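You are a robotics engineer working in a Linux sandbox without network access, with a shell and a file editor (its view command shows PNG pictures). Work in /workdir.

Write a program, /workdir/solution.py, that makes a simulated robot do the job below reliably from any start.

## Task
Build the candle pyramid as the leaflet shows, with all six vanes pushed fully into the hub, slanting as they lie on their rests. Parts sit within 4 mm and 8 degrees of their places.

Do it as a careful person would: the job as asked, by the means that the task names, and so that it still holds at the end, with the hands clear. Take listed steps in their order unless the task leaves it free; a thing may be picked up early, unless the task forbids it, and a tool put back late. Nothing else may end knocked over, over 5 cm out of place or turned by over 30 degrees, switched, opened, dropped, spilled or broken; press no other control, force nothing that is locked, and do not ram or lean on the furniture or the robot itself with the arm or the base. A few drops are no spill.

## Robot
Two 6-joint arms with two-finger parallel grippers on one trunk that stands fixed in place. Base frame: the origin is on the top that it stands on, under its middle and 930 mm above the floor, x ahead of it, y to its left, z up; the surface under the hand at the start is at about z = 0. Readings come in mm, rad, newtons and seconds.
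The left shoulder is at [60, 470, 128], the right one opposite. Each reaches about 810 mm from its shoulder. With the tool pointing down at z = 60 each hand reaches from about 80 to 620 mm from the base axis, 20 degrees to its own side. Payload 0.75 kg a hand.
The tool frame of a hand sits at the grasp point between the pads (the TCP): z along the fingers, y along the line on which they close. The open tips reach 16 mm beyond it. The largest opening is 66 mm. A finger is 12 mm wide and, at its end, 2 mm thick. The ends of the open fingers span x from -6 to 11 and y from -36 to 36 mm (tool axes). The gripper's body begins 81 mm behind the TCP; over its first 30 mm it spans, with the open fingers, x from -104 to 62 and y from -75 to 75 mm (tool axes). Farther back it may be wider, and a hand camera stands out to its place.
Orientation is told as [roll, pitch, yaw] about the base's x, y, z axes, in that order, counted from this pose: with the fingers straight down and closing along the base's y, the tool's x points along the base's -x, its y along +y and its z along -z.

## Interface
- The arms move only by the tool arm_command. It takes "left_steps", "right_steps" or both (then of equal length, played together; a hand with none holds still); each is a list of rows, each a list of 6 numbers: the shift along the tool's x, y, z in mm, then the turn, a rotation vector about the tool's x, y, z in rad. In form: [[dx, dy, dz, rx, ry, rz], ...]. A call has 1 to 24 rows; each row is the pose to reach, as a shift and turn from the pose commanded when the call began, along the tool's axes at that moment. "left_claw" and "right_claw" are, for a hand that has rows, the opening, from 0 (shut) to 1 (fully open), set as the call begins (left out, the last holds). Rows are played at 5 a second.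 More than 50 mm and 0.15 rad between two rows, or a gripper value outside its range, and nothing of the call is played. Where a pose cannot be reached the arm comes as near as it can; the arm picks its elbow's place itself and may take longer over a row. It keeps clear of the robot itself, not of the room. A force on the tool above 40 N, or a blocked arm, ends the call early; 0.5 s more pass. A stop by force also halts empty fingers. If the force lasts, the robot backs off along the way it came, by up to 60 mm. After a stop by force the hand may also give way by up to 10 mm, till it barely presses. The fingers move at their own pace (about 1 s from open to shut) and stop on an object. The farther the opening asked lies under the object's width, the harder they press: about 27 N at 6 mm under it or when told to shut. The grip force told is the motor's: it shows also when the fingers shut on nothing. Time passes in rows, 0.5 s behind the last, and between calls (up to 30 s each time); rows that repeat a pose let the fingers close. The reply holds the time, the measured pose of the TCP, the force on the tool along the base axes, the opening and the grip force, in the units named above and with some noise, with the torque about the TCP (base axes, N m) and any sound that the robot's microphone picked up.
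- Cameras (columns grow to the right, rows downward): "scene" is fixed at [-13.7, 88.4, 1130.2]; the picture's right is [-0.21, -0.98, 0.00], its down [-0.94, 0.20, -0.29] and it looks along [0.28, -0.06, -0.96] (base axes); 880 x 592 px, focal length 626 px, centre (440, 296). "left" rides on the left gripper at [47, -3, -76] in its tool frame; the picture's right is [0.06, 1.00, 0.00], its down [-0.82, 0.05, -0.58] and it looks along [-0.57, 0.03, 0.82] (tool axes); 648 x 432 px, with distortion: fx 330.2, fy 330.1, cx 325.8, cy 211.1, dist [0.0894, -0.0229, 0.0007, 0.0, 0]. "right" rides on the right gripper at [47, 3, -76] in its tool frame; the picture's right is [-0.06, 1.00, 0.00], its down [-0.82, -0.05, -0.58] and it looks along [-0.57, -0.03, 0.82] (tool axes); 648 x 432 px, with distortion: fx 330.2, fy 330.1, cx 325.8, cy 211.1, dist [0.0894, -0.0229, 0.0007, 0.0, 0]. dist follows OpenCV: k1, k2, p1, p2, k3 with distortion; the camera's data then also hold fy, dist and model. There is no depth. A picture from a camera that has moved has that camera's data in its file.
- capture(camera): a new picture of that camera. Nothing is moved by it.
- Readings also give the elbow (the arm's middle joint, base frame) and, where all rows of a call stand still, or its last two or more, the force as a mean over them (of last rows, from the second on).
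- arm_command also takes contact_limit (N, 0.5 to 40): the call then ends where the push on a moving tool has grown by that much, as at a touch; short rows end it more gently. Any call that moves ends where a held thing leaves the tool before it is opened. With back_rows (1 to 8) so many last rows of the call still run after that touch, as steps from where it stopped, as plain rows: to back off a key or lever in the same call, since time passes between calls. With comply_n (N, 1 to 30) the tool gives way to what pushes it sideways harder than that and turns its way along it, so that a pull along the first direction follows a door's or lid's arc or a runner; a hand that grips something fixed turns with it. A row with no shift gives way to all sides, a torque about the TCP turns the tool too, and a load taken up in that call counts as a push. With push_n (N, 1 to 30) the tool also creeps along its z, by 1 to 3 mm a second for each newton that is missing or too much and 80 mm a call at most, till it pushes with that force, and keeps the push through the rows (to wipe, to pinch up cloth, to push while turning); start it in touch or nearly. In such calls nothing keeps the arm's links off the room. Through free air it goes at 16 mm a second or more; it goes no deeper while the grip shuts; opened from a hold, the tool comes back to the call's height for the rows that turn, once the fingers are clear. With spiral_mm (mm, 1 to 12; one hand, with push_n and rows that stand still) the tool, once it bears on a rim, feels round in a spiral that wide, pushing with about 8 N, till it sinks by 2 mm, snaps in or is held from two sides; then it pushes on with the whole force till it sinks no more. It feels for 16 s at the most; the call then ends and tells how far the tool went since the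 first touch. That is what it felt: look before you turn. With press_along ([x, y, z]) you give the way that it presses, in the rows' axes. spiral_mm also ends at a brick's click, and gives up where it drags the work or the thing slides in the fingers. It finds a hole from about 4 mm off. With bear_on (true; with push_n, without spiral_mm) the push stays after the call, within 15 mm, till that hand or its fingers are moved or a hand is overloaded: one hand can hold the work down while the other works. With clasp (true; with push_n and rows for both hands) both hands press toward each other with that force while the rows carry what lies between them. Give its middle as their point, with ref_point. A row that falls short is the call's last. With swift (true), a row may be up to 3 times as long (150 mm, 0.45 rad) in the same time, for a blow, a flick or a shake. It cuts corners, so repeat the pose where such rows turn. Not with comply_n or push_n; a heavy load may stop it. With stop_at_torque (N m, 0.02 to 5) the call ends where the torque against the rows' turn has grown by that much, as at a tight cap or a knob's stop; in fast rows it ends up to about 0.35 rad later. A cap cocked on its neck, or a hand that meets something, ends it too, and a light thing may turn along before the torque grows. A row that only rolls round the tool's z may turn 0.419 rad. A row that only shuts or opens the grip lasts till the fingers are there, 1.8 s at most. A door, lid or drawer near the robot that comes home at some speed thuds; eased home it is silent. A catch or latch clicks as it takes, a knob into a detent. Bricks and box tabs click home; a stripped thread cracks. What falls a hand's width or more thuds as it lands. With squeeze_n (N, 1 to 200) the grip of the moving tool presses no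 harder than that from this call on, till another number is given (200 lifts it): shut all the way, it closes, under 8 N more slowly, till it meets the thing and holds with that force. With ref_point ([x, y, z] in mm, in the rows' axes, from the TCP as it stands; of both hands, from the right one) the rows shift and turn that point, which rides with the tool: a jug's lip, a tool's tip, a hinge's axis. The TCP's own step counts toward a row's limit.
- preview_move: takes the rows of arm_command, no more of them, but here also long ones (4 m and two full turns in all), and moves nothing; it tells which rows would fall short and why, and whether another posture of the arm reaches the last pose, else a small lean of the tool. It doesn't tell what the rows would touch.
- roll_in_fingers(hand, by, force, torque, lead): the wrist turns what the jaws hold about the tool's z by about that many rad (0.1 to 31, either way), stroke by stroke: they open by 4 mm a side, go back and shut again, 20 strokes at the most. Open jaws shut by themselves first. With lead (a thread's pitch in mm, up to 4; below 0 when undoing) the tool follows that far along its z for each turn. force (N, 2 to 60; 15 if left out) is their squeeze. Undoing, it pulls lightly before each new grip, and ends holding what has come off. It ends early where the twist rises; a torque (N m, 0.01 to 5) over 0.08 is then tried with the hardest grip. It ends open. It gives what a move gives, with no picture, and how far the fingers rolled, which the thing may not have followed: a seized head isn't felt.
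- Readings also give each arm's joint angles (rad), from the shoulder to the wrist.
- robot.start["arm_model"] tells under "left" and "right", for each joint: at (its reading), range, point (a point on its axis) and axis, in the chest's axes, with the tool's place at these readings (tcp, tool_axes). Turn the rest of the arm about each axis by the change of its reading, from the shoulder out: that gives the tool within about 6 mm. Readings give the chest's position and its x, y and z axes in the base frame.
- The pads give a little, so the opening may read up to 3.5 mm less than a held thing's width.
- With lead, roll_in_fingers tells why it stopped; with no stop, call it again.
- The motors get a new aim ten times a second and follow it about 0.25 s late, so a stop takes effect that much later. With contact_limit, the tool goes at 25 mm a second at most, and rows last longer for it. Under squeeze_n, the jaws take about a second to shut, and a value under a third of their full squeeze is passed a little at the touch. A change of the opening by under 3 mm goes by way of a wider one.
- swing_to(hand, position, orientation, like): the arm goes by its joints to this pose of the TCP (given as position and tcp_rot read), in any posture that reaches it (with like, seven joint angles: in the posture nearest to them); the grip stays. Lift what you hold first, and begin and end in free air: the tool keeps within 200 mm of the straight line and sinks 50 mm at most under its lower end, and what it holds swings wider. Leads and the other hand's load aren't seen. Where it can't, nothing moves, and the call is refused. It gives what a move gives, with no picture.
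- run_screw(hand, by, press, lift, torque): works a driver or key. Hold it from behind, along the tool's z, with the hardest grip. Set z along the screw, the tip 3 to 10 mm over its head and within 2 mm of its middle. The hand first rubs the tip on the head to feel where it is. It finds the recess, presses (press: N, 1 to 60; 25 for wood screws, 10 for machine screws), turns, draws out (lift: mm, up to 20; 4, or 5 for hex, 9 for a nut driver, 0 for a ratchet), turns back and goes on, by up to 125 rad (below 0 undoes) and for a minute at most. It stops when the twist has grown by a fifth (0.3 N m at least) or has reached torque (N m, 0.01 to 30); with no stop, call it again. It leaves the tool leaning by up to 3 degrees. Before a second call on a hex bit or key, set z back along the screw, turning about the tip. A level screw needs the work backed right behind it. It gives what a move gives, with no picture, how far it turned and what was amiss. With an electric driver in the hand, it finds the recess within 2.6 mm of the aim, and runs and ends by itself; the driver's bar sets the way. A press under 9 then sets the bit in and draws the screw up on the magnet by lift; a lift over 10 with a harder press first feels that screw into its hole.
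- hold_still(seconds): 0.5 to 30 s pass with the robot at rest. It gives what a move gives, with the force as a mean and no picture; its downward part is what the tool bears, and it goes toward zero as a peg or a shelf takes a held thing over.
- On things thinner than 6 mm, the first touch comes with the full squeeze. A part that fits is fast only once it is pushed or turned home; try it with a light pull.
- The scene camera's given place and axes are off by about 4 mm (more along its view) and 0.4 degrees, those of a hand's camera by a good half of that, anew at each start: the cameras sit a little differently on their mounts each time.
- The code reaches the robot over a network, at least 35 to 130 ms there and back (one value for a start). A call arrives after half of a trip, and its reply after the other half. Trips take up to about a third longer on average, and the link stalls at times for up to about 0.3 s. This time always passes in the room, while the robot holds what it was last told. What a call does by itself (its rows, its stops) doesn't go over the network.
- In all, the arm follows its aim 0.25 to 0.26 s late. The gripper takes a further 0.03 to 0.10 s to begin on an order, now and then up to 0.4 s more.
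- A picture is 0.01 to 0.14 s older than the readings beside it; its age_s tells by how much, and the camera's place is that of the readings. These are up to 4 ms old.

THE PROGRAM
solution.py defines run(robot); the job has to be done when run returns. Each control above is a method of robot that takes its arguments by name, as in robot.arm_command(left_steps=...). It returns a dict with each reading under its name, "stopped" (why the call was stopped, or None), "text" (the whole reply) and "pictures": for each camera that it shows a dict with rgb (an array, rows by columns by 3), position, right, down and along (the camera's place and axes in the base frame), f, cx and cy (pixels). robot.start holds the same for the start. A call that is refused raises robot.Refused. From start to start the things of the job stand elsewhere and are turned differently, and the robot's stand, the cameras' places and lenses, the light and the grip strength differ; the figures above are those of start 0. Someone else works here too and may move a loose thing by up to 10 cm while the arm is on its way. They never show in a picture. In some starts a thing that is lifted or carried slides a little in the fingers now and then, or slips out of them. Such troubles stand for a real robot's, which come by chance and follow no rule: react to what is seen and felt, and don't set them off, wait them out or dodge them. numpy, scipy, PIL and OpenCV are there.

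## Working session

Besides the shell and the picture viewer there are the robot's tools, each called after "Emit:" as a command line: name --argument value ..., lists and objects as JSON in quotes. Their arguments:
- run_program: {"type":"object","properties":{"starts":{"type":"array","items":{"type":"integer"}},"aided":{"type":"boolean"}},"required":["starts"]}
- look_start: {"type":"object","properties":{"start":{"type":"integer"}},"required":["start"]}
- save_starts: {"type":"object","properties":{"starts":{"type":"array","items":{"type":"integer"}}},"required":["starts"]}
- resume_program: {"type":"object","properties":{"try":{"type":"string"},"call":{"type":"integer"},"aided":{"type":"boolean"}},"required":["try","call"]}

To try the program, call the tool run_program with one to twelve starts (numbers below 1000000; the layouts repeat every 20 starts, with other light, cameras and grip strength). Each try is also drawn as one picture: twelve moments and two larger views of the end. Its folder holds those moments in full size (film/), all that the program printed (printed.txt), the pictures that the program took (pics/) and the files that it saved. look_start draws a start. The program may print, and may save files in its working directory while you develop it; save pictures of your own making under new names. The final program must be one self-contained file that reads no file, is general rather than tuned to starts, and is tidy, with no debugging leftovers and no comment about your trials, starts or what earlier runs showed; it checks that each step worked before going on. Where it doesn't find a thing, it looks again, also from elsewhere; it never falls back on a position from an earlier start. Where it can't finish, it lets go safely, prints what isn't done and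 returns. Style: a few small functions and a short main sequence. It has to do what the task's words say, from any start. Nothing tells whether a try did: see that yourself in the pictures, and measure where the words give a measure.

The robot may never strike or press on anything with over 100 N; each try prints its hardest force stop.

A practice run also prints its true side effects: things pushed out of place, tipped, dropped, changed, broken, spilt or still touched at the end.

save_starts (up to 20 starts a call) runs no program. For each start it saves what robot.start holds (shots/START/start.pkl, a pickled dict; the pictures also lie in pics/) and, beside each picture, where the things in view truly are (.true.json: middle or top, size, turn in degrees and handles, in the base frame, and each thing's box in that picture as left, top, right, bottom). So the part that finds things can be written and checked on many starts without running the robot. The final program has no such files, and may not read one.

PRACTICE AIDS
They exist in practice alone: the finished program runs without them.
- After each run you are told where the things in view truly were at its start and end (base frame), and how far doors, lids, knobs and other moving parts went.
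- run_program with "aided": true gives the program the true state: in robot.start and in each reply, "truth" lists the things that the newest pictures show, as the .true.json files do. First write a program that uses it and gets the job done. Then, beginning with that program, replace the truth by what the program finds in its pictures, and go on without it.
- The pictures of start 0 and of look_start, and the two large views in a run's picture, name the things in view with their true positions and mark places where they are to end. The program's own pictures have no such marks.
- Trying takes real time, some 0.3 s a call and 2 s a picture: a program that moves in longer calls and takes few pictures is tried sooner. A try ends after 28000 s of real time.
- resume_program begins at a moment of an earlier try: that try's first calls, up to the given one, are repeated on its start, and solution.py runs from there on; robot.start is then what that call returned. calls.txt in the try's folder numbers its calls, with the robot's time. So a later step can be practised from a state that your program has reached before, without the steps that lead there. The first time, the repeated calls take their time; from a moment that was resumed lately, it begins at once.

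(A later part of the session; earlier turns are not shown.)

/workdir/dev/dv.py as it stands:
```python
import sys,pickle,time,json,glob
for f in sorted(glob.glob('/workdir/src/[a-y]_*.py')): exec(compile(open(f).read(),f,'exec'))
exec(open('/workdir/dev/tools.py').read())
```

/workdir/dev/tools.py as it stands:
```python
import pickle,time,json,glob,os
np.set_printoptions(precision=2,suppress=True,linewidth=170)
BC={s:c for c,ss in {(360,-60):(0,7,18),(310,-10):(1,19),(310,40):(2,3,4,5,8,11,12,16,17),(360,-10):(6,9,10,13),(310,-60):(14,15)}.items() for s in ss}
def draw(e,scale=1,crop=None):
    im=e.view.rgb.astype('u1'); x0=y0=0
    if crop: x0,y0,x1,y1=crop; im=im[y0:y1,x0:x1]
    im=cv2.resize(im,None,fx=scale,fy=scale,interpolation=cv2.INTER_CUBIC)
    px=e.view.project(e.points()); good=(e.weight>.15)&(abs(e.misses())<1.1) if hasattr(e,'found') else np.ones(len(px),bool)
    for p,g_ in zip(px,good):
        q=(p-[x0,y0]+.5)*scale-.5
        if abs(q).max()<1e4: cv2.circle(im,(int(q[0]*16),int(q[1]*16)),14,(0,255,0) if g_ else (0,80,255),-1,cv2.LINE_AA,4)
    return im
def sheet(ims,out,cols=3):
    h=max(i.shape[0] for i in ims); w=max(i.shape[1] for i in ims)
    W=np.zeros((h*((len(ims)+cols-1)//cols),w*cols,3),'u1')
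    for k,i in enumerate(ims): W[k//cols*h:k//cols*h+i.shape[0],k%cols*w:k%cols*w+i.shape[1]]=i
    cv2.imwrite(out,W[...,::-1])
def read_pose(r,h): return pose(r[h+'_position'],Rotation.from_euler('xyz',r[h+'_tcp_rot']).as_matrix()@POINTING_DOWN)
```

```bash
cd /workdir; cp -r src bak/src_e; ls runs | tail -30; W=330 dev/ev.sh 017_start57 017_start50 017_start42
```

```text
005_start17
005_start3
006_start17
006_start3
007_start17
007_start3
008_start17
008_start3
009_start16
009_start17
010_start16
010_start17
011_start16
011_start17
016_start20
016_start22
016_start23
016_start27
016_start30
016_start36
017_start41
017_start42
017_start46
017_start50
017_start54
017_start57
fake
fake0
fake10
fake3
#### 017_start57

tur0 c35 t57: laz30/lean35/dn g5.1 > 7.1 0.2 T0.2
sin2 c64 t97: raz150/lean35/dn g18.7 > 4.8 1.3 1.0 T0.4
sin3 c100 t140: raz151/lean34/dn g18.7 > 5.4 0.6 T0.4
sin4 c133 t187: laz-105/lean46/dn g18.3 > 4.0 0.4 T0.3 T0.3 T0.4 T0.2
pil5 c170 t234: laz-165/lean25/dn g18.2 > 6.9 0.3 T0.2
pil6 c197 t273: laz-105/lean35/dn g18.3 > 5.4 0.3 T0.3
pil7 c224 t309: laz75/lean35/dn g18.2 > 5.9 0.2 T0.1
pil8 c252 t350: laz15/lean25/dn g18.2 > 6.0 -0.3 T0.4 T0.3 T0.3 T0.2 T0.3
cro9 c283 t391: laz-135/lean35/dn g24.9 > 32.5 25.1 16.9 9.0 1.2 1.2 0.7 T0.4
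hub1 c327 t440: raz-36/lean24/dn g14.4 > 9.8 1.2 0.4 T-0.1
van10 c360 t486: raz90/lean25/dn g9.7 > 12.5 12.4 > 12.4 10.7 5.4 2.5 -0.1 T0.0
rot10 c406 t532: T0.2 g0.1 T0.8 <swing left 1>
van11 c419 t554: raz90/lean25/dn g9.8 > 12.6 9.7 3.6 -0.0 T0.2
rot11 c453 t591: T0.1 T0.4 g0.1 T0.8 T0.4 <swing left 1>
van12 c466 t613: raz90/lean20/dn g9.1 > 13.0 11.0 > 13.0 10.6 3.9 0.1 T0.2
rot12 c508 t657: T0.4 T0.5 T0.5 g0.2 F1.2 T0.5 T0.7 <swing left 1>
van13 c521 t679: raz90/lean25/dn g9.5 > 12.9 12.4 > 13.0 12.5 > 14.0 > 12.1 10.6 5.9 2.1 0.3 T0.2
rot13 c581 t738: T0.4 T0.8 T0.3 T0.3 g0.1 T-0.2 T0.1 T0.8 T0.4 <swing left 2>
van14 c594 t761: raz90/lean20/dn g9.0 > 12.5 12.7 > 13.0 12.9 > 12.6 10.9 > 14.1! > 13.0 13.8 > 14.2 > 13.2 13.2 > 13.5 <the vane does not go into its hole>
van14 c670 t835: > 12.4 9.5 2.4 1.4 F2.9
pre14 c697 t860: T0.1 T0.4 T0.6 T0.4 F2.9 g0.2 T0.3 T0.4 T0.7 T0.3 F2.6 <a vane is not fully in after a push>
pre14 c709 t875: T0.3 T0.9 T0.6 T0.4 F2.8 g0.0 T0.4 T0.8 T0.4 T0.4 T0.2
rot14 c721 t890: T0.6 F1.2 T0.4 F2.0 T0.1 g0.0 T0.6 F1.0 T0.7 T0.5 T0.6 <swing left 1>
van15 c734 t914: raz90/lean20/dn g8.7 > 13.4 12.3 > 12.8 12.0 > 13.0 12.6 > 12.6 9.9 4.2 1.5 -0.0 T0.1
rot15 c797 t976: T0.8 T0.9 T0.8 T0.7 T0.1 T0.1 g0.1 T0.6 F1.4 T0.8 T-0.2 T0.5 T0.6 <swing left 1>
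rot10 c810 t999: T0.8 F1.3 T0.6 T-0.1 T0.5 T0.3 g0.0 F1.2 F1.1 F1.0 T0.2 T-0.0 T0.7 <swing left 0>
pre11 c823 t1022: F1.1 F1.3 T0.8 F0.1 T0.3 T0.3 g0.1 F1.2 T0.1 T0.8 T0.5 T0.2
van13 c835 t1038: T-0.9
rot11 c837 t1041: T0.8 T0.4 F1.4 T0.7 T0.6 T0.6 g0.0 F1.6 T0.7 F1.2 F2.4 T0.0 F1.4 <swing left 1>
pre12 c850 t1062: T0.7 T0.5 F1.1 F1.4 T0.2 T0.6 g0.2 T0.7 T0.6 T0.7 T0.9 T0.2 T0.6 F1.1 T0.6 T0.8 T0.1 T-1.3 T-0.2
rot12 c866 t1082: F1.4 T0.4 F1.0 F1.0 T0.2 T0.2 g0.0 T0.3 T0.5 F1.1 T1.0 T0.8 T0.2 <swing left 1>
rot13 c879 t1104: T0.8 T0.6 T0.8 T0.9 T0.8 T0.4 g0.0 T0.7 T-0.4 T1.0 T0.8 T0.5 T0.6 <swing left 1> T0.7 T0.3 T0.7 T0.8 T0.5 T0.6 <The pyramid is built.>
#### 017_start50

tur0 c35 t52: laz-171/lean10/dn g4.8 > 7.0 0.2 T0.1
sin2 c65 t99: raz90/lean16/up g18.4 > 6.0 3.6 0.5 T0.3
sin3 c101 t153: lNONE <staging 16 cpu11.1> lNONE <no grasp for the singer>
sin4 c106 t160: laz-61/lean34/dn g18.6 > 2.8 -0.0 T0.3
sin3 c139 t224: lNONE <staging 16 cpu10.3> lNONE <no grasp for the singer>
sin3 c142 t224: lNONE <staging 16 cpu10.5> lNONE <no grasp for the singer>
sin3 c145 t224: lNONE <staging 16 cpu11.0> lNONE <no grasp for the singer>
sin3 c148 t224: lNONE <staging 16 cpu11.2> lNONE <no grasp for the singer>
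sin3 c151 t224: lNONE <staging 16 cpu11.0> lNONE <no grasp for the singer>
sin3 c154 t224: lNONE <staging 16 cpu11.0> lNONE <no grasp for the singer>
sin3 c157 t224: lNONE <staging 16 cpu10.8> lNONE <no grasp for the singer>
sin3 c160 t224: lNONE <staging 16 cpu11.1> lNONE <no grasp for the singer>
sin3 c163 t224: lNONE <staging 16 cpu11.8> lNONE <no grasp for the singer>
sin3 c166 t224: lNONE <staging 16 cpu12.2> lNONE <no grasp for the singer>
sin3 c169 t224: lNONE <staging 16 cpu11.9> lNONE <no grasp for the singer>
sin3 c172 t224: lNONE <staging 16 cpu11.4> lNONE <no grasp for the singer>
sin3 c175 t224: lNONE <staging 16 cpu11.1> lNONE <no grasp for the singer>
sin3 c178 t224: lNONE <staging 16 cpu10.8> lNONE <no grasp for the singer>
sin3 c181 t224: lNONE <staging 16 cpu10.8> lNONE <no grasp for the singer>
sin3 c184 t224: lNONE <staging 16 cpu10.9> lNONE <no grasp for the singer>
sin3 c187 t224: lNONE <staging 16 cpu10.9> lNONE <no grasp for the singer>
sin3 c190 t224: lNONE <staging 16 cpu11.1> lNONE <no grasp for the singer>
sin3 c193 t224: lNONE <staging 16 cpu11.1> lNONE <no grasp for the singer> <Stopped: the singer step could not be finished> <Not in place: 1 x hub, 1 x singer, 4 x pillar, 1 x>
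#### 017_start42

tur0 c35 t53: <holes True -152.5 -> -151.5> laz58/lean36/dn g5.0 > 12.1 > 12.2 > 12.1 > 12.1! > 12.0! > 11.9 > 12.0! > 12.1 <the turntable does not go into its hole>
tur0 c99 t132: > 6.2 0.1 T0.2
sin3 c119 t150: idF raz-59/lean36/dn g18.6 > 8.3 1.7 0.3 T0.4
sin4 c158 t206: raz100/lean12/up g18.8 > 9.3 > 9.3! > 8.8 > 8.1 6.0 0.6 T0.7
sin2 c212 t269: <holes True 100.7 -> 107.0> raz-59/lean36/dn g18.8 > 5.8 1.1 2.0 0.5 T0.5 T0.3 T0.3 T0.4
pil5 c257 t330: laz-165/lean25/dn g18.0 > 5.6 0.1 T0.2
pil6 c284 t366: laz90/lean15/dn g18.8 > 6.5 -1.0 T0.2
pil7 c311 t406: laz75/lean35/dn g18.2 > 7.4 0.6 T0.1
pil8 c338 t441: laz60/lean25/dn g18.6 > 6.7 -0.5 T0.3 T0.4 T0.3 T0.1 T0.2
cro9 c369 t481: laz-135/lean35/dn g25.2 > 39.8 > 39.9 > 39.8 > 39.8 > 32.4 27.3 20.7 11.6 4.7 1.2 0.8 T0.3
hub1 c437 t553: raz-60/lean34/dn g14.3 > 10.3 2.4 0.3 T-0.3
van10 c476 t612: raz90/lean25/dn g7.3 > 11.2 6.4 2.3 -0.3 F2.3
pre10 c510 t649: T0.2 g0.0 T0.1
rot10 c522 t664: T0.2 g0.0 T0.2 <swing left 0>
van11 c535 t686: raz90/lean25/dn g6.8 > 12.6 8.3 0.5 F1.1
pre11 c565 t723: T0.4 T0.9 g0.0 T0.6 T0.5
rot11 c577 t738: T0.2 T0.7 g0.0 T0.8 T1.0 <swing left 0>
van12 c590 t761: raz90/lean20/dn g6.8 > 13.0 9.3 3.6 0.0 T0.2
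rot12 c624 t799: T0.5 T0.7 T0.5 g0.0 T0.5 T1.0 F1.3 <swing left 1>
van13 c637 t822: raz90/lean25/dn g7.0 > 12.2 7.1 0.2 T0.2
rot13 c667 t858: T0.2 F1.0 T0.3 T0.6 g0.0 F-0.2 T0.9 T0.2 T0.6 <swing left 2>
van10 c680 t881: T0.7
van14 c682 t884: raz90/lean20/dn g7.0 > 12.4 12.2 > 12.7 12.5 > 13.5! > 11.1 7.5 6.7 F8.9
pre14 c737 t939: F1.4 T1.0 T0.6 T0.5 F7.8 g0.0 F2.4 F1.0 T0.7 T0.5 F7.8 <a vane is not fully in after a push>
van10 c749 t955: T0.9
pre14 c751 t957: F1.0 T1.0 T0.7 T0.4 F7.8 g0.0 F1.2 T0.7 T0.4 F7.8 <a vane is not fully in after a push>
van10 c763 t972: T0.9
pre14 c765 t975: F1.0 F1.3 T0.7 T0.4 F7.7 g0.4 F1.4 T0.6 T0.5 F8.0 <a vane is not fully in after a push>
van10 c777 t990: T0.8
pre14 c779 t992: F1.0 F1.5 T0.7 T0.4 F8.0 g0.1 F1.5 T0.7 T0.4 F8.0 <a vane is not fully in after a push>
van10 c791 t1008: T0.7
pre14 c793 t1010: F1.4 F1.6 T0.8 T0.4 F8.0 g0.0 F1.7 T0.8 T0.4 F8.0 <a vane is not fully in after a push>
van10 c805 t1026: T0.6
pre14 c807 t1028: F1.4 F1.7 T0.8 T0.4 F8.1 g0.0 F1.8 T0.8 T0.4 F8.1 <a vane is not fully in after a push>
van10 c819 t1043: T0.8
pre14 c821 t1046: F1.1 F1.7 T0.9 T0.5 F8.2 g0.2 F1.8 T0.9 T0.4 F8.3 <a vane is not fully in after a push>
van10 c833 t1061: T0.5
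pre14 c835 t1063: F1.2 F1.8 T0.9 T0.5 F8.3 g0.0 F1.9 T0.9 T0.4 F8.3 <a vane is not fully in after a push>
van10 c847 t1078: T0.9
pre14 c849 t1081: F0.8 F1.9 T0.8 T0.5 F8.5 g0.0 F1.9 T0.8 T0.4 F8.4 <a vane is not fully in after a push>
van10 c861 t1096: T1.0
pre14 c863 t1098: F1.1 F1.9 T0.8 T0.4 F8.5 g0.1 F1.9 T0.9 T0.5 F8.7 <a vane is not fully in after a push>
van10 c875 t1113: T0.8
pre14 c877 t1116: F0.8 F1.9 T0.9 T0.5 F8.7 g0.0 F2.0 T0.9 T0.6 F8.7 <a vane is not fully in after a push>
van10 c889 t1130: F1.0
pre14 c891 t1133: F2.5 F2.0 T0.9 T0.6 F9.0 g0.0 F2.1 T0.9 T0.6 F8.9 <a vane is not fully in after a push>
van10 c903 t1148: F0.8 raz118/lean33/dn <staging None cpu1.5> g8.6 !915 ['heard: thud'] <swing found -5> <swing found 168> <the vane was not seen in front of its hole>
van10 c920 t1172: <no way to put the vane in>
van10 c920 t1172: <staging aside> <no place to lay the vane down>
van10 c920 t1172: <no way to put the vane in> <Stopped: the vane step could not be finished> <staging aside> <While clearing the hands: no place to lay the vane> <Not in place: 4 x vane>
```

```bash
cd /workdir; cat dev/plan.py; cat dev/replay.py; cat dev/state.py
```

```text
"Offline: grasp planning on the true layouts."
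import sys,os,glob
src=''.join(open(f).read() for f in sorted(glob.glob('/workdir/src/[a-y]_*.py')))+open('/workdir/dev/tools.py').read(); exec(compile(src,'solution.py','exec'))
class R0:
    def __init__(s,st): s.start=st
def true_bench(s):
    st=pickle.load(open(f'/workdir/shots/{s}/start.pkl','rb')); b=Bench(R0(st)); b.stand.T=pose(-np.r_[BC[s],0]); tr={}
    for c in ('scene','left','right'):
        for t in json.load(open(f'/workdir/shots/{s}/pics/000_{c}.true.json'))['things']: tr[t['name'],tuple(t['centre'])]=t
    for name,ps in (('green turntable',[b.turntable]),('vane hub',[b.hub]),('carol singer',b.singers)):
        for p,t in zip(ps,[t for t in tr.values() if t['name']==name]):
            R=rot(rad(t['yaw'])*Z)@rot(rad(t['tilt'])*Y); p.T=pose(np.array(t['centre'])-np.r_[BC[s],0]-R@(sum(p.kind.shape.bounds)/2),R); p.found=p.sure=True
    for a in b.arms: a.q=PARKED.copy(); a.show()
    return b
def desc(T): return 'az%.0f lean%.0f %s'%(deg(heading(T[:3,2])),angle_between(T[:3,2],-Z),'up' if T[2,0]>0 else 'dn')
def seat(b,p,place,k):
    p.parent=None; p.T=place.poses[k]; p.fitted=True; p.ride(place.holder)
if __name__=='__main__':
  for s in map(int,sys.argv[1:]):
    b=true_bench(s); out=f'{s}:'
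    for p in [b.turntable,*sorted(b.singers,key=lambda p:p.T[2,2])]+([*b.pillars,b.cross,b.hub,*b.vanes] if os.environ.get('ALL') else []):
        if not p.found: continue
        place=place_for(b,p); t=time.time()
        arms=[b.right] if p.kind is VANE else b.arms; c,a,g=best_grasp(b,p,place,arms)
        if c>AWKWARD:
            p.lying=p.T[:3,:3]; t1=time.time(); sp=staging(b,p,place,arms); t2=time.time(); c1,a,g=best_grasp(b,p,sp,b.arms); out+=f' [STAGE {c:.1f} n{len(sp.seats)} c{c1:.1f} t{t1-t:.0f},{t2-t1:.0f},{time.time()-t2:.0f}'
            if g is not None:
                G=p.world()@g; p.found=False; k,_=choose_place(b,a,p,g,sp,a.joints_for(G),{}); p.found=True; p.T=sp.poses[k]; out+=f' {desc(G)} to {p.middle().round()}]'
                c,a,g=best_grasp(b,p,place,arms)
        if g is None: k=0; out+=f' | {p.kind.name[:3]} NONE {p.middle().round()}'
        else:
            G=p.world()@g; p.found=False; k,_=choose_place(b,a,p,g,place,a.joints_for(G),{}); p.found=True
            out+=f' | {p.kind.name[:3]} {a.name[0]} {c:.1f}'+(f' ({desc(G)}>{desc(place.poses[k]@g)})' if p.kind in (SINGER,HUB,TURNTABLE) else '')
        seat(b,p,place,k)
        if p.kind is VANE:
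            f=free_seats(b.hub,SOCKETS,b.vanes)
            if f: b.hub.T=turn(min([turn_to_face(b,(b.hub.world()@T)[:3,0]) for T in f],key=lambda a:abs(a-.2))*Z)@b.hub.T
    print(out,flush=True)
"Replay the saved looks of a run offline."
exec(open('/workdir/dev/dv.py').read())
exec(open('/workdir/dev/state.py').read())
def picfiles(run):
    "call number -> picture file (without ending)"
    calls=[int(l.split()[0]) for l in open(f'/workdir/runs/{run}/calls.txt') if 'capture' in l]
    fs=sorted((f[:-4] for f in glob.glob(f'/workdir/runs/{run}/pics/*.png') if not os.path.basename(f).startswith('000')),key=lambda f:int(os.path.basename(f).split('_')[0]))
    return dict(zip(calls[::-1],fs[::-1]))
def picture(run,call):
    f=picfiles(run)[call]; p=json.load(open(f+'.json')); p['rgb']=cv2.imread(f+'.png')[...,::-1]; return p
class Tape:
    def __init__(s,run,call): s.start=pickle.load(open('/workdir/shots/0/start.pkl','rb')); s.call=call; s.run=run
    def capture(s,camera):
        s.call+=1; assert picfiles(s.run)[s.call].endswith(camera); return dict(pictures={camera:picture(s.run,s.call)})
def restore(run,k):
    K=pickle.load(open(f'/workdir/runs/{run}/K{k:03d}.pkl','rb'))
    b=Bench(Tape(run,K['call'])); set_state(b,K['state'])
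    return b,[getattr(b,h) for h in K['arms']],{(b.base if i=='base' else b.parts[i]):r for i,r in K['doubts']}
def zoom(rgb,x,y,w,h,s,gamma=.75):
    im=(255*(np.asarray(rgb)[y:y+h,x:x+w]/255.)**gamma).astype('u1'); return cv2.resize(im,None,fx=s,fy=s,interpolation=cv2.INTER_CUBIC)
def get_state(bench):
    idx=lambda p: None if p is None else 'base' if p is bench.base else ('hand' if p in [a.hand for a in bench.arms] else bench.parts.index(p))
    return dict(base=bench.base.T,stand=bench.stand.T,scene=bench.scene_error,parts=[dict({k:v for k,v in p.__dict__.items() if k not in ('shape','kind','parent')},parent=idx(p.parent)) for p in bench.parts],
      arms=[dict({k:getattr(a,k) for k in 'error covariance nominal_camera aim adrift way q width'.split()},cam=a.camera.T,held=idx(a.held)) for a in bench.arms])
def set_state(bench,st):
    bench.base.T=st.get('base',pose()); bench.stand.T=st['stand']; bench.scene_error=st['scene']
    for p,x in zip(bench.parts,st['parts']):
        p.__dict__.update(x); p.parent=bench.parts[x['parent']] if isinstance(x['parent'],int) else bench.base if x['parent']=='base' else None
    for a,d in zip(bench.arms,st['arms']):
        d=dict(d); a.camera.T=d.pop('cam'); h=d.pop('held'); a.adrift=d['aim'] is None; a.__dict__.update(d); a.show()
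        if h is not None: a.held=bench.parts[h]; a.held.parent=a.hand
```

```bash
cd /workdir; sed -n '/before turntable 0 call 35/,/before singer/p' runs/017_start42/printed.txt | cut -c1-190 | head -70
```

```text
== state before turntable 0 call 35 t53
 look11 c37 t58 l 2.0mm 0.14d marks 0.78/242 cpu0.1
 identify turntable True [-190.2  155.4    1.5] tilt0.4 yaw-152.5 cpu0.8
   holes True -152.5 -> -151.5
 judged turntable False short -23.3 aside 246.2 turned 1.7
 grasp turntable left [-190.4  155.3    1.1] tilt0.7 yaw-151.5 az58 lean36 dn cost 0.8 cpu3.2
 look12 c40 t70 l 1.8mm 0.29d marks 0.83/444 | turntable 0.83/698 d0.8,0.3 [-190.8  155.1    0.4] tilt0.3 yaw-151.5 cpu0.4
  gripped 5.0
   run_in 12 miss [-0.8  0.2 -0.4] aside []
 look13 c50 t89 l 0.8mm 0.19d r 3.5mm 0.27d marks 0.88/960 | turntable 0.86/648 d5.5,2.1 [ 0.  -0.9 41.5] tilt0.5 yaw117.9 cpu0.6
   run_in 4 miss [-0.3  0.1 -1.8] aside []
 look14 c53 t92 l 0.3mm 0.08d r 0.4mm 0.05d marks 0.88/988 | turntable 0.87/661 d0.1,0.1 [-0.3  0.8 38.5] tilt0.5 yaw119.8 cpu0.6
   run_in -5.0 miss [ 2.5 -2.5  5.3] aside [[0. 0. 0.]]
 peek15 c56 t95 | turntable 0.84/615 d5.0,2.5 => short 12.1 aside 1.6 rot [ 1.1 -1.7 -0.4] 
 look16 c59 t97 l 0.6mm 0.12d r 0.3mm 0.04d marks 0.92/972 | turntable 0.92/654 d1.4,1.0 [-4.1  2.  40.1] tilt1.2 yaw119.4 cpu0.6
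   run_in -5.0 miss [ 0.1 -1.7  5.3] aside [[-0.2  0.2  0. ]]
 peek17 c62 t100 | turntable 0.87/627 d3.7,1.5 => short 12.2 aside 2.4 rot [ 0.3 -0.9 -0.4] 
 look18 c65 t102 l 0.4mm 0.07d r 0.1mm 0.01d marks 0.92/950 | turntable 0.87/612 d1.4,0.7 [-1.1  3.3 40.5] tilt0.7 yaw120.3 cpu0.6
   run_in -5.0 miss [ 0.2 -1.2  5.4] aside [[ 0.1 -0.6  0. ]]
 peek19 c68 t105 | turntable 0.87/612 d4.4,2.1 => short 12.1 aside 3.4 rot [ 0.4 -1.4 -0.4] 
 look20 c71 t107 l 0.4mm 0.12d r 0.1mm 0.01d marks 0.92/950 | turntable 0.92/622 d1.7,1.0 [-3.8  3.8 40.5] tilt1.4 yaw119.9 cpu0.5
   run_in -5.0 miss [ 0.8 -0.3  5.3] aside [[0.5 0.7 0. ]]
 peek21 c74 t110 | turntable 0.85/573 d5.0,2.4 => short 12.1 aside 4.3 rot [ 0.7 -1.6 -0.5] REJECTED
 look22 c77 t112 l 0.2mm 0.11d r 0.1mm 0.01d marks 0.93/890 | turntable 0.87/560 d1.2,0.8 [-4.6  2.3 40.8] tilt0.9 yaw119.7 cpu0.6
   run_in -5.0 miss [-1.6  0.4  5.3] aside [[-1.2 -0.2  0. ]]
 peek23 c80 t115 | turntable 0.87/549 d3.4,1.9 => short 12.0 aside 4.8 rot [ 0.7 -1.  -1.2] REJECTED
 look24 c83 t117 l 0.4mm 0.05d r 0.1mm 0.01d marks 0.92/829 | turntable 0.89/520 d2.5,1.6 [-3.9  2.  40.8] tilt1.3 yaw119.4 cpu0.5
   run_in -5.0 miss [ 0.5 -0.9  5.4] aside [[ 1.  -0.6  0. ]]
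 peek25 c86 t120 | turntable 0.83/525 d4.4,3.0 => short 11.9 aside 3.4 rot [ 0.9 -1.3 -2.4] 
 look26 c89 t122 l 0.2mm 0.10d r 0.0mm 0.00d marks 0.92/794 | turntable 0.88/557 d0.7,2.0 [-2.6  4.5 39.1] tilt0.7 yaw118.2 cpu0.5
   run_in -5.0 miss [0.9 0.9 5.1] aside [[-0.3  1.2  0. ]]
 peek27 c92 t125 | turntable 0.83/524 d4.7,2.2 => short 12.0 aside 4.8 rot [ 0.4 -1.3 -0.5] REJECTED
 look28 c95 t127 l 0.4mm 0.10d r 0.1mm 0.01d marks 0.91/746 | turntable 0.88/556 d1.2,0.7 [-2.6  5.2 38.9] tilt0.6 yaw119.6 cpu0.5
   run_in -5.0 miss [-0.6 -0.9  5.2] aside [[-0.6 -1.1  0. ]]
 peek29 c98 t130 | turntable 0.86/549 d3.3,1.8 => short 12.1 aside 3.4 rot [ 0.7 -0.8 -0.5] 
Setback: the turntable does not go into its hole
== state before turntable 0 call 99 t132
   run_in 12 miss [-0.9 -0.2 -2.1] aside []
 look30 c104 t137 l 0.7mm 0.08d r 2.5mm 0.47d marks 0.94/821 | turntable 0.90/531 d1.7,0.9 [-1.5 -0.7 45.4] tilt1.3 yaw105.1 cpu0.6
   run_in 4 miss [-1.2  0.1 -1.6] aside []
 look31 c107 t140 l 0.2mm 0.12d r 0.9mm 0.13d marks 0.93/824 | turntable 0.91/593 d0.2,0.1 [-0.9  0.8 38.4] tilt0.6 yaw105.0 cpu0.6
   run_in -5.0 miss [-0.6  0.1 -0.2] aside [[0. 0. 0.]]
 peek32 c110 t143 | turntable 0.89/589 d0.5,0.3 => short 6.2 aside 0.3 rot [ 0.4  0.1 -0.1] 
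 peek33 c113 t145 | turntable 0.88/593 d1.4,0.6 => short 0.1 aside 0.3 rot [ 0.4 -0.2 -0.2] 
 look34 c119 t150 l 0.4mm 0.12d r 1.2mm 0.14d marks 0.92/996 | turntable 0.89/644 d0.5,0.4 [-0.2  0.4 24.6] tilt0.2 yaw104.6 cpu0.6
 judged turntable True short 0.2 aside 0.3 turned 0.4
== state before singer 3 call 119 t150
```

```bash
cd /workdir; sed -n '/before vane 14 call 682/,/before press 14 call 737/p' runs/017_start42/printed.txt | cut -c1-210 | head -70;  sed -n '/before cross/,/before hub/p' runs/017_start42/printed.txt | cut -c1-210 | head -70
```

```text
== state before vane 14 call 682 t884
 judged vane False short 215.9 aside 204.0 turned 35.2
 grasp vane right [ -30. -262.   30.] tilt0.0 yaw-90.0 az90 lean20 dn cost 1.9 cpu0.2
 look167 c684 t887 r 1.4mm 0.12d marks 0.86/543 | vane 0.87/115 d1.3,0.7 [ -30.3 -261.6   28.8] tilt0.5 yaw-90.5 cpu0.3
  gripped 7.0
   run_in 12 miss [-1.7  0.7 -0.4] aside []
 look168 c694 t902 l 1.1mm 0.28d r 1.3mm 0.06d marks 0.81/686 | vane 0.69/204 d2.1,1.1 [-22.3 -25.  198.5] tilt3.0 yaw-124.7 | hub 0.80/151 d0.6,1.1 [ -0.3   0.5 166.2] tilt3.8 yaw-124.4 cpu0.7
   run_in 4 miss [-0.5  0.3  1.2] aside []
 look169 c697 t905 l 0.4mm 0.07d r 1.2mm 0.10d marks 0.81/651 | vane 0.77/220 d0.1,0.1 [-15.5 -18.4 188.3] tilt1.7 yaw-124.2 | hub 0.82/150 d0.1,0.2 [ -0.5   0.5 166.3] tilt3.6 yaw-124.4 cpu0.7
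   run_in -3.5 miss [-0.3 -0.7  0.2] aside [[ 0. -0.  0.]]
 peek170 c700 t908 | vane 0.67/181 d1.1,0.4 | hub 0.84/144 d2.7,3.5 => short 12.4 aside 0.5 rot [0.2 1.6 0.2] 
 peek171 c703 t910 | vane 0.72/202 d1.2,0.1 | hub 0.78/149 d5.1,1.9 => short 12.2 aside 0.5 rot [-0.4 -1.8  0.2] 
 look172 c706 t912 l 0.2mm 0.02d r 0.8mm 0.04d marks 0.82/678 | vane 0.69/190 d0.1,0.4 [-13.8 -23.2 177.6] tilt3.7 yaw-125.2 | hub 0.76/153 d0.2,1.8 [ -0.3   0.5 166.4] tilt3.0 yaw-123.8 cpu0.7
   run_in -3.5 miss [-0.1 -0.8  0.2] aside [[-0.2  0.2 -0. ]]
 peek173 c709 t915 | vane 0.68/184 d1.2,0.2 | hub 0.72/163 d2.6,2.7 => short 12.7 aside 0.2 rot [0.  2.6 0.1] 
 peek174 c712 t917 | vane 0.71/193 d0.8,0.2 | hub 0.66/153 d3.4,2.2 => short 12.5 aside 0.2 rot [-0.5 -2.1  0.4] 
 look175 c715 t919 l 0.1mm 0.01d r 0.5mm 0.09d marks 0.82/689 | vane 0.71/190 d0.2,0.1 [-15.  -23.7 176. ] tilt3.0 yaw-124.7 | hub 0.82/180 d0.1,0.5 [ -0.3   0.5 166.3] tilt2.9 yaw-124.4 cpu0.7
   run_in -3.5 miss [-1.   0.9 -1.6] aside [[ 0.3 -0.2  0. ]]
 peek176 c718 t922 | vane 0.76/210 d1.0,0.3 | hub 0.79/162 d3.9,1.5 => short 13.5 aside 4.1 rot [-0.   6.3  0.2] REJECTED
 look177 c721 t924 l 0.1mm 0.00d r 0.9mm 0.08d marks 0.82/680 | vane 0.72/196 d0.1,0.1 [-16.8 -21.4 176.5] tilt2.8 yaw-124.4 | hub 0.77/168 d0.0,0.9 [ -0.2   0.4 166.3] tilt3.1 yaw-124.7 cpu0.7
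   run_in -3.5 miss [ 0.9 -0.6 -0.2] aside [[ 0. -0.  0.]]
 peek178 c724 t927 | vane 0.71/190 d1.1,0.1 | hub 0.78/190 d1.9,4.5 => short 11.1 aside 0.1 rot [ 0.4  0.7 -0.8] 
 peek179 c727 t929 | vane 0.74/198 d1.0,0.2 | hub 0.72/160 d0.3,3.5 => short 7.5 aside 0.1 rot [ 0.1 -2.3  2.7] 
 peek180 c730 t931 | vane 0.71/192 d1.2,0.3 | hub 0.79/145 d8.9,1.3 => short 6.7 aside 0.2 rot [ 0.7 -1.1 -1. ] 
 look181 c737 t939 l 0.2mm 0.01d r 1.2mm 0.11d marks 0.80/595 | vane 0.57/185 d2.6,5.4 [ -9.3 -13.1 176.5] tilt5.0 yaw-126.6 | hub 0.71/273 d1.0,1.4 [  0.7   0.3 166. ] tilt2.9 yaw-125.6 cpu0.7
 judged vane False short 8.9 aside 1.1 turned 4.3
== state before press 14 call 737 t939
== state before cross 9 call 369 t481
 judged cross False short -130.0 aside 242.2 turned 0.1
 grasp cross left [112. 215.  12.] tilt0.0 yaw45.0 az-135 lean35 dn cost 0.8 cpu0.7
 look96 c372 t490 l 0.7mm 0.17d marks 0.71/232 | cross 0.81/269 d0.8,0.1 [112.1 214.7  11.2] tilt0.1 yaw45.0 cpu0.4
  gripped 25.2
   run_in 12 miss [ 5.4  1.7 -2.3] aside []
 look97 c382 t507 l 1.3mm 0.14d r 1.5mm 0.18d marks 0.89/563 | cross 0.73/590 d1.1,1.9 [  6.6   0.6 191.4] tilt2.0 yaw46.9 | turntable 0.87/201 d0.0,0.5 [ 0.1  0.2 24.5] tilt0.4 yaw102.6 cpu0.7
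   run_in 4 miss [-0.9 -0.9 -3. ] aside []
 look98 c385 t511 l 0.9mm 0.18d r 0.7mm 0.06d marks 0.87/470 | cross 0.84/722 d0.6,1.6 [ -1.    1.  182.1] tilt1.5 yaw44.5 | turntable 0.88/170 d0.1,0.1 [ 0.2  0.1 24.6] tilt0.3 yaw102.7 cpu0.7
   run_in -5.0 miss [-0.9 -1.   5.1] aside [[0. 0. 0.]]
 peek99 c388 t514 | cross 0.82/596 d0.9,2.0 | turntable 0.91/176 d0.1,0.2 => short 39.8 aside 1.6 rot [-0.4  1.4 -1. ] 
 look100 c391 t516 l 0.9mm 0.13d r 0.2mm 0.02d marks 0.88/566 | cross 0.75/557 d0.1,0.2 [ -0.7   1.2 188.4] tilt0.4 yaw45.0 | turntable 0.88/185 d0.1,0.2 [ 0.2  0.2 24.6] tilt0.4 yaw102.7 cpu0.7
   run_in -5.0 miss [-0.3  0.1  4.9] aside [[-0.2  0.2  0. ]]
 peek101 c394 t519 | cross 0.83/603 d0.8,1.2 | turntable 0.91/187 d0.1,1.0 => short 39.9 aside 1.9 rot [-0.5  1.  -0.4] 
 look102 c397 t521 l 1.0mm 0.14d r 0.1mm 0.02d marks 0.89/599 | cross 0.80/570 d0.3,0.3 [  0.    2.  189.3] tilt0.0 yaw45.0 | turntable 0.87/191 d0.1,0.5 [ 0.2  0.2 24.6] tilt0.5 yaw102.0 cpu0.7
   run_in -5.0 miss [ 0.8 -0.2  5.4] aside [[ 0.1 -0.6  0. ]]
 peek103 c400 t524 | cross 0.80/579 d0.2,0.7 | turntable 0.90/199 d0.4,0.3 => short 39.8 aside 0.9 rot [-1.1  0.3 -0. ] 
 look104 c403 t526 l 0.7mm 0.14d r 0.1mm 0.02d marks 0.91/605 | cross 0.80/571 d0.9,0.3 [ -0.3   0.9 188.6] tilt0.4 yaw45.2 | turntable 0.88/188 d0.2,0.3 [-0.  -0.1 24.5] tilt0.4 yaw102.2 cpu0.7
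   run_in -5.0 miss [-0.3  0.6  5.5] aside [[0.5 0.7 0. ]]
 peek105 c406 t529 | cross 0.84/621 d0.5,0.3 | turntable 0.91/200 d0.2,0.1 => short 39.8 aside 1.6 rot [-0.9 -0.4 -0.1] 
 look106 c409 t531 l 0.8mm 0.10d r 0.1mm 0.02d marks 0.91/618 | cross 0.79/562 d0.7,0.2 [  0.4   2.  189.5] tilt0.5 yaw45.5 | turntable 0.89/199 d0.1,0.1 [ 0.1 -0.2 24.5] tilt0.3 yaw102.1 cpu0.7
   run_in -5.0 miss [-1.  -0.6 -1.6] aside [[-1.2 -0.2  0. ]]
 peek107 c412 t534 | cross 0.86/662 d0.5,0.2 | turntable 0.90/160 d0.1,1.2 => short 32.4 aside 1.4 rot [ 0.  -0.8  0.1] 
 peek108 c415 t536 | cross 0.83/650 d0.9,0.1 | turntable 0.87/159 d0.1,2.7 => short 27.3 aside 1.1 rot [-0.3 -0.7 -0.3] 
 peek109 c418 t538 | cross 0.85/665 d1.2,0.3 | turntable 0.80/162 d0.3,0.8 => short 20.7 aside 1.1 rot [-0.4 -0.3 -0. ] 
 peek110 c421 t541 | cross 0.81/658 d1.0,0.3 | turntable 0.63/135 d0.1,1.6 => short 11.6 aside 1.5 rot [-0.3 -0.5  0.1] 
 peek111 c424 t543 | cross 0.81/664 d0.9,0.2 | turntable 0.71/172 d0.1,0.9 => short 4.7 aside 1.5 rot [-0.3 -0.6  0.2] 
 peek112 c427 t545 | cross 0.84/672 d1.0,0.1 | turntable 0.73/182 d0.1,0.5 => short 1.2 aside 1.5 rot [-0.3 -0.2  0.1] 
 peek113 c430 t546 | cross 0.82/659 d0.9,0.0 | turntable 0.72/181 d0.1,0.3 => short 0.8 aside 0.9 rot [ 0.  -0.1 -0.1] 
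 look114 c437 t553 l 1.0mm 0.08d r 0.3mm 0.04d marks 0.93/670 | cross 0.89/847 d0.5,0.3 [  0.5  -0.1 142.3] tilt0.3 yaw45.0 | turntable 0.79/206 d0.1,2.6 [ 0.2  0.1 24.7] tilt0.1 yaw99.9 cpu0.8
 judged cross True short 0.3 aside 0.3 turned 0.3
== state before hub 1 call 437 t553
```

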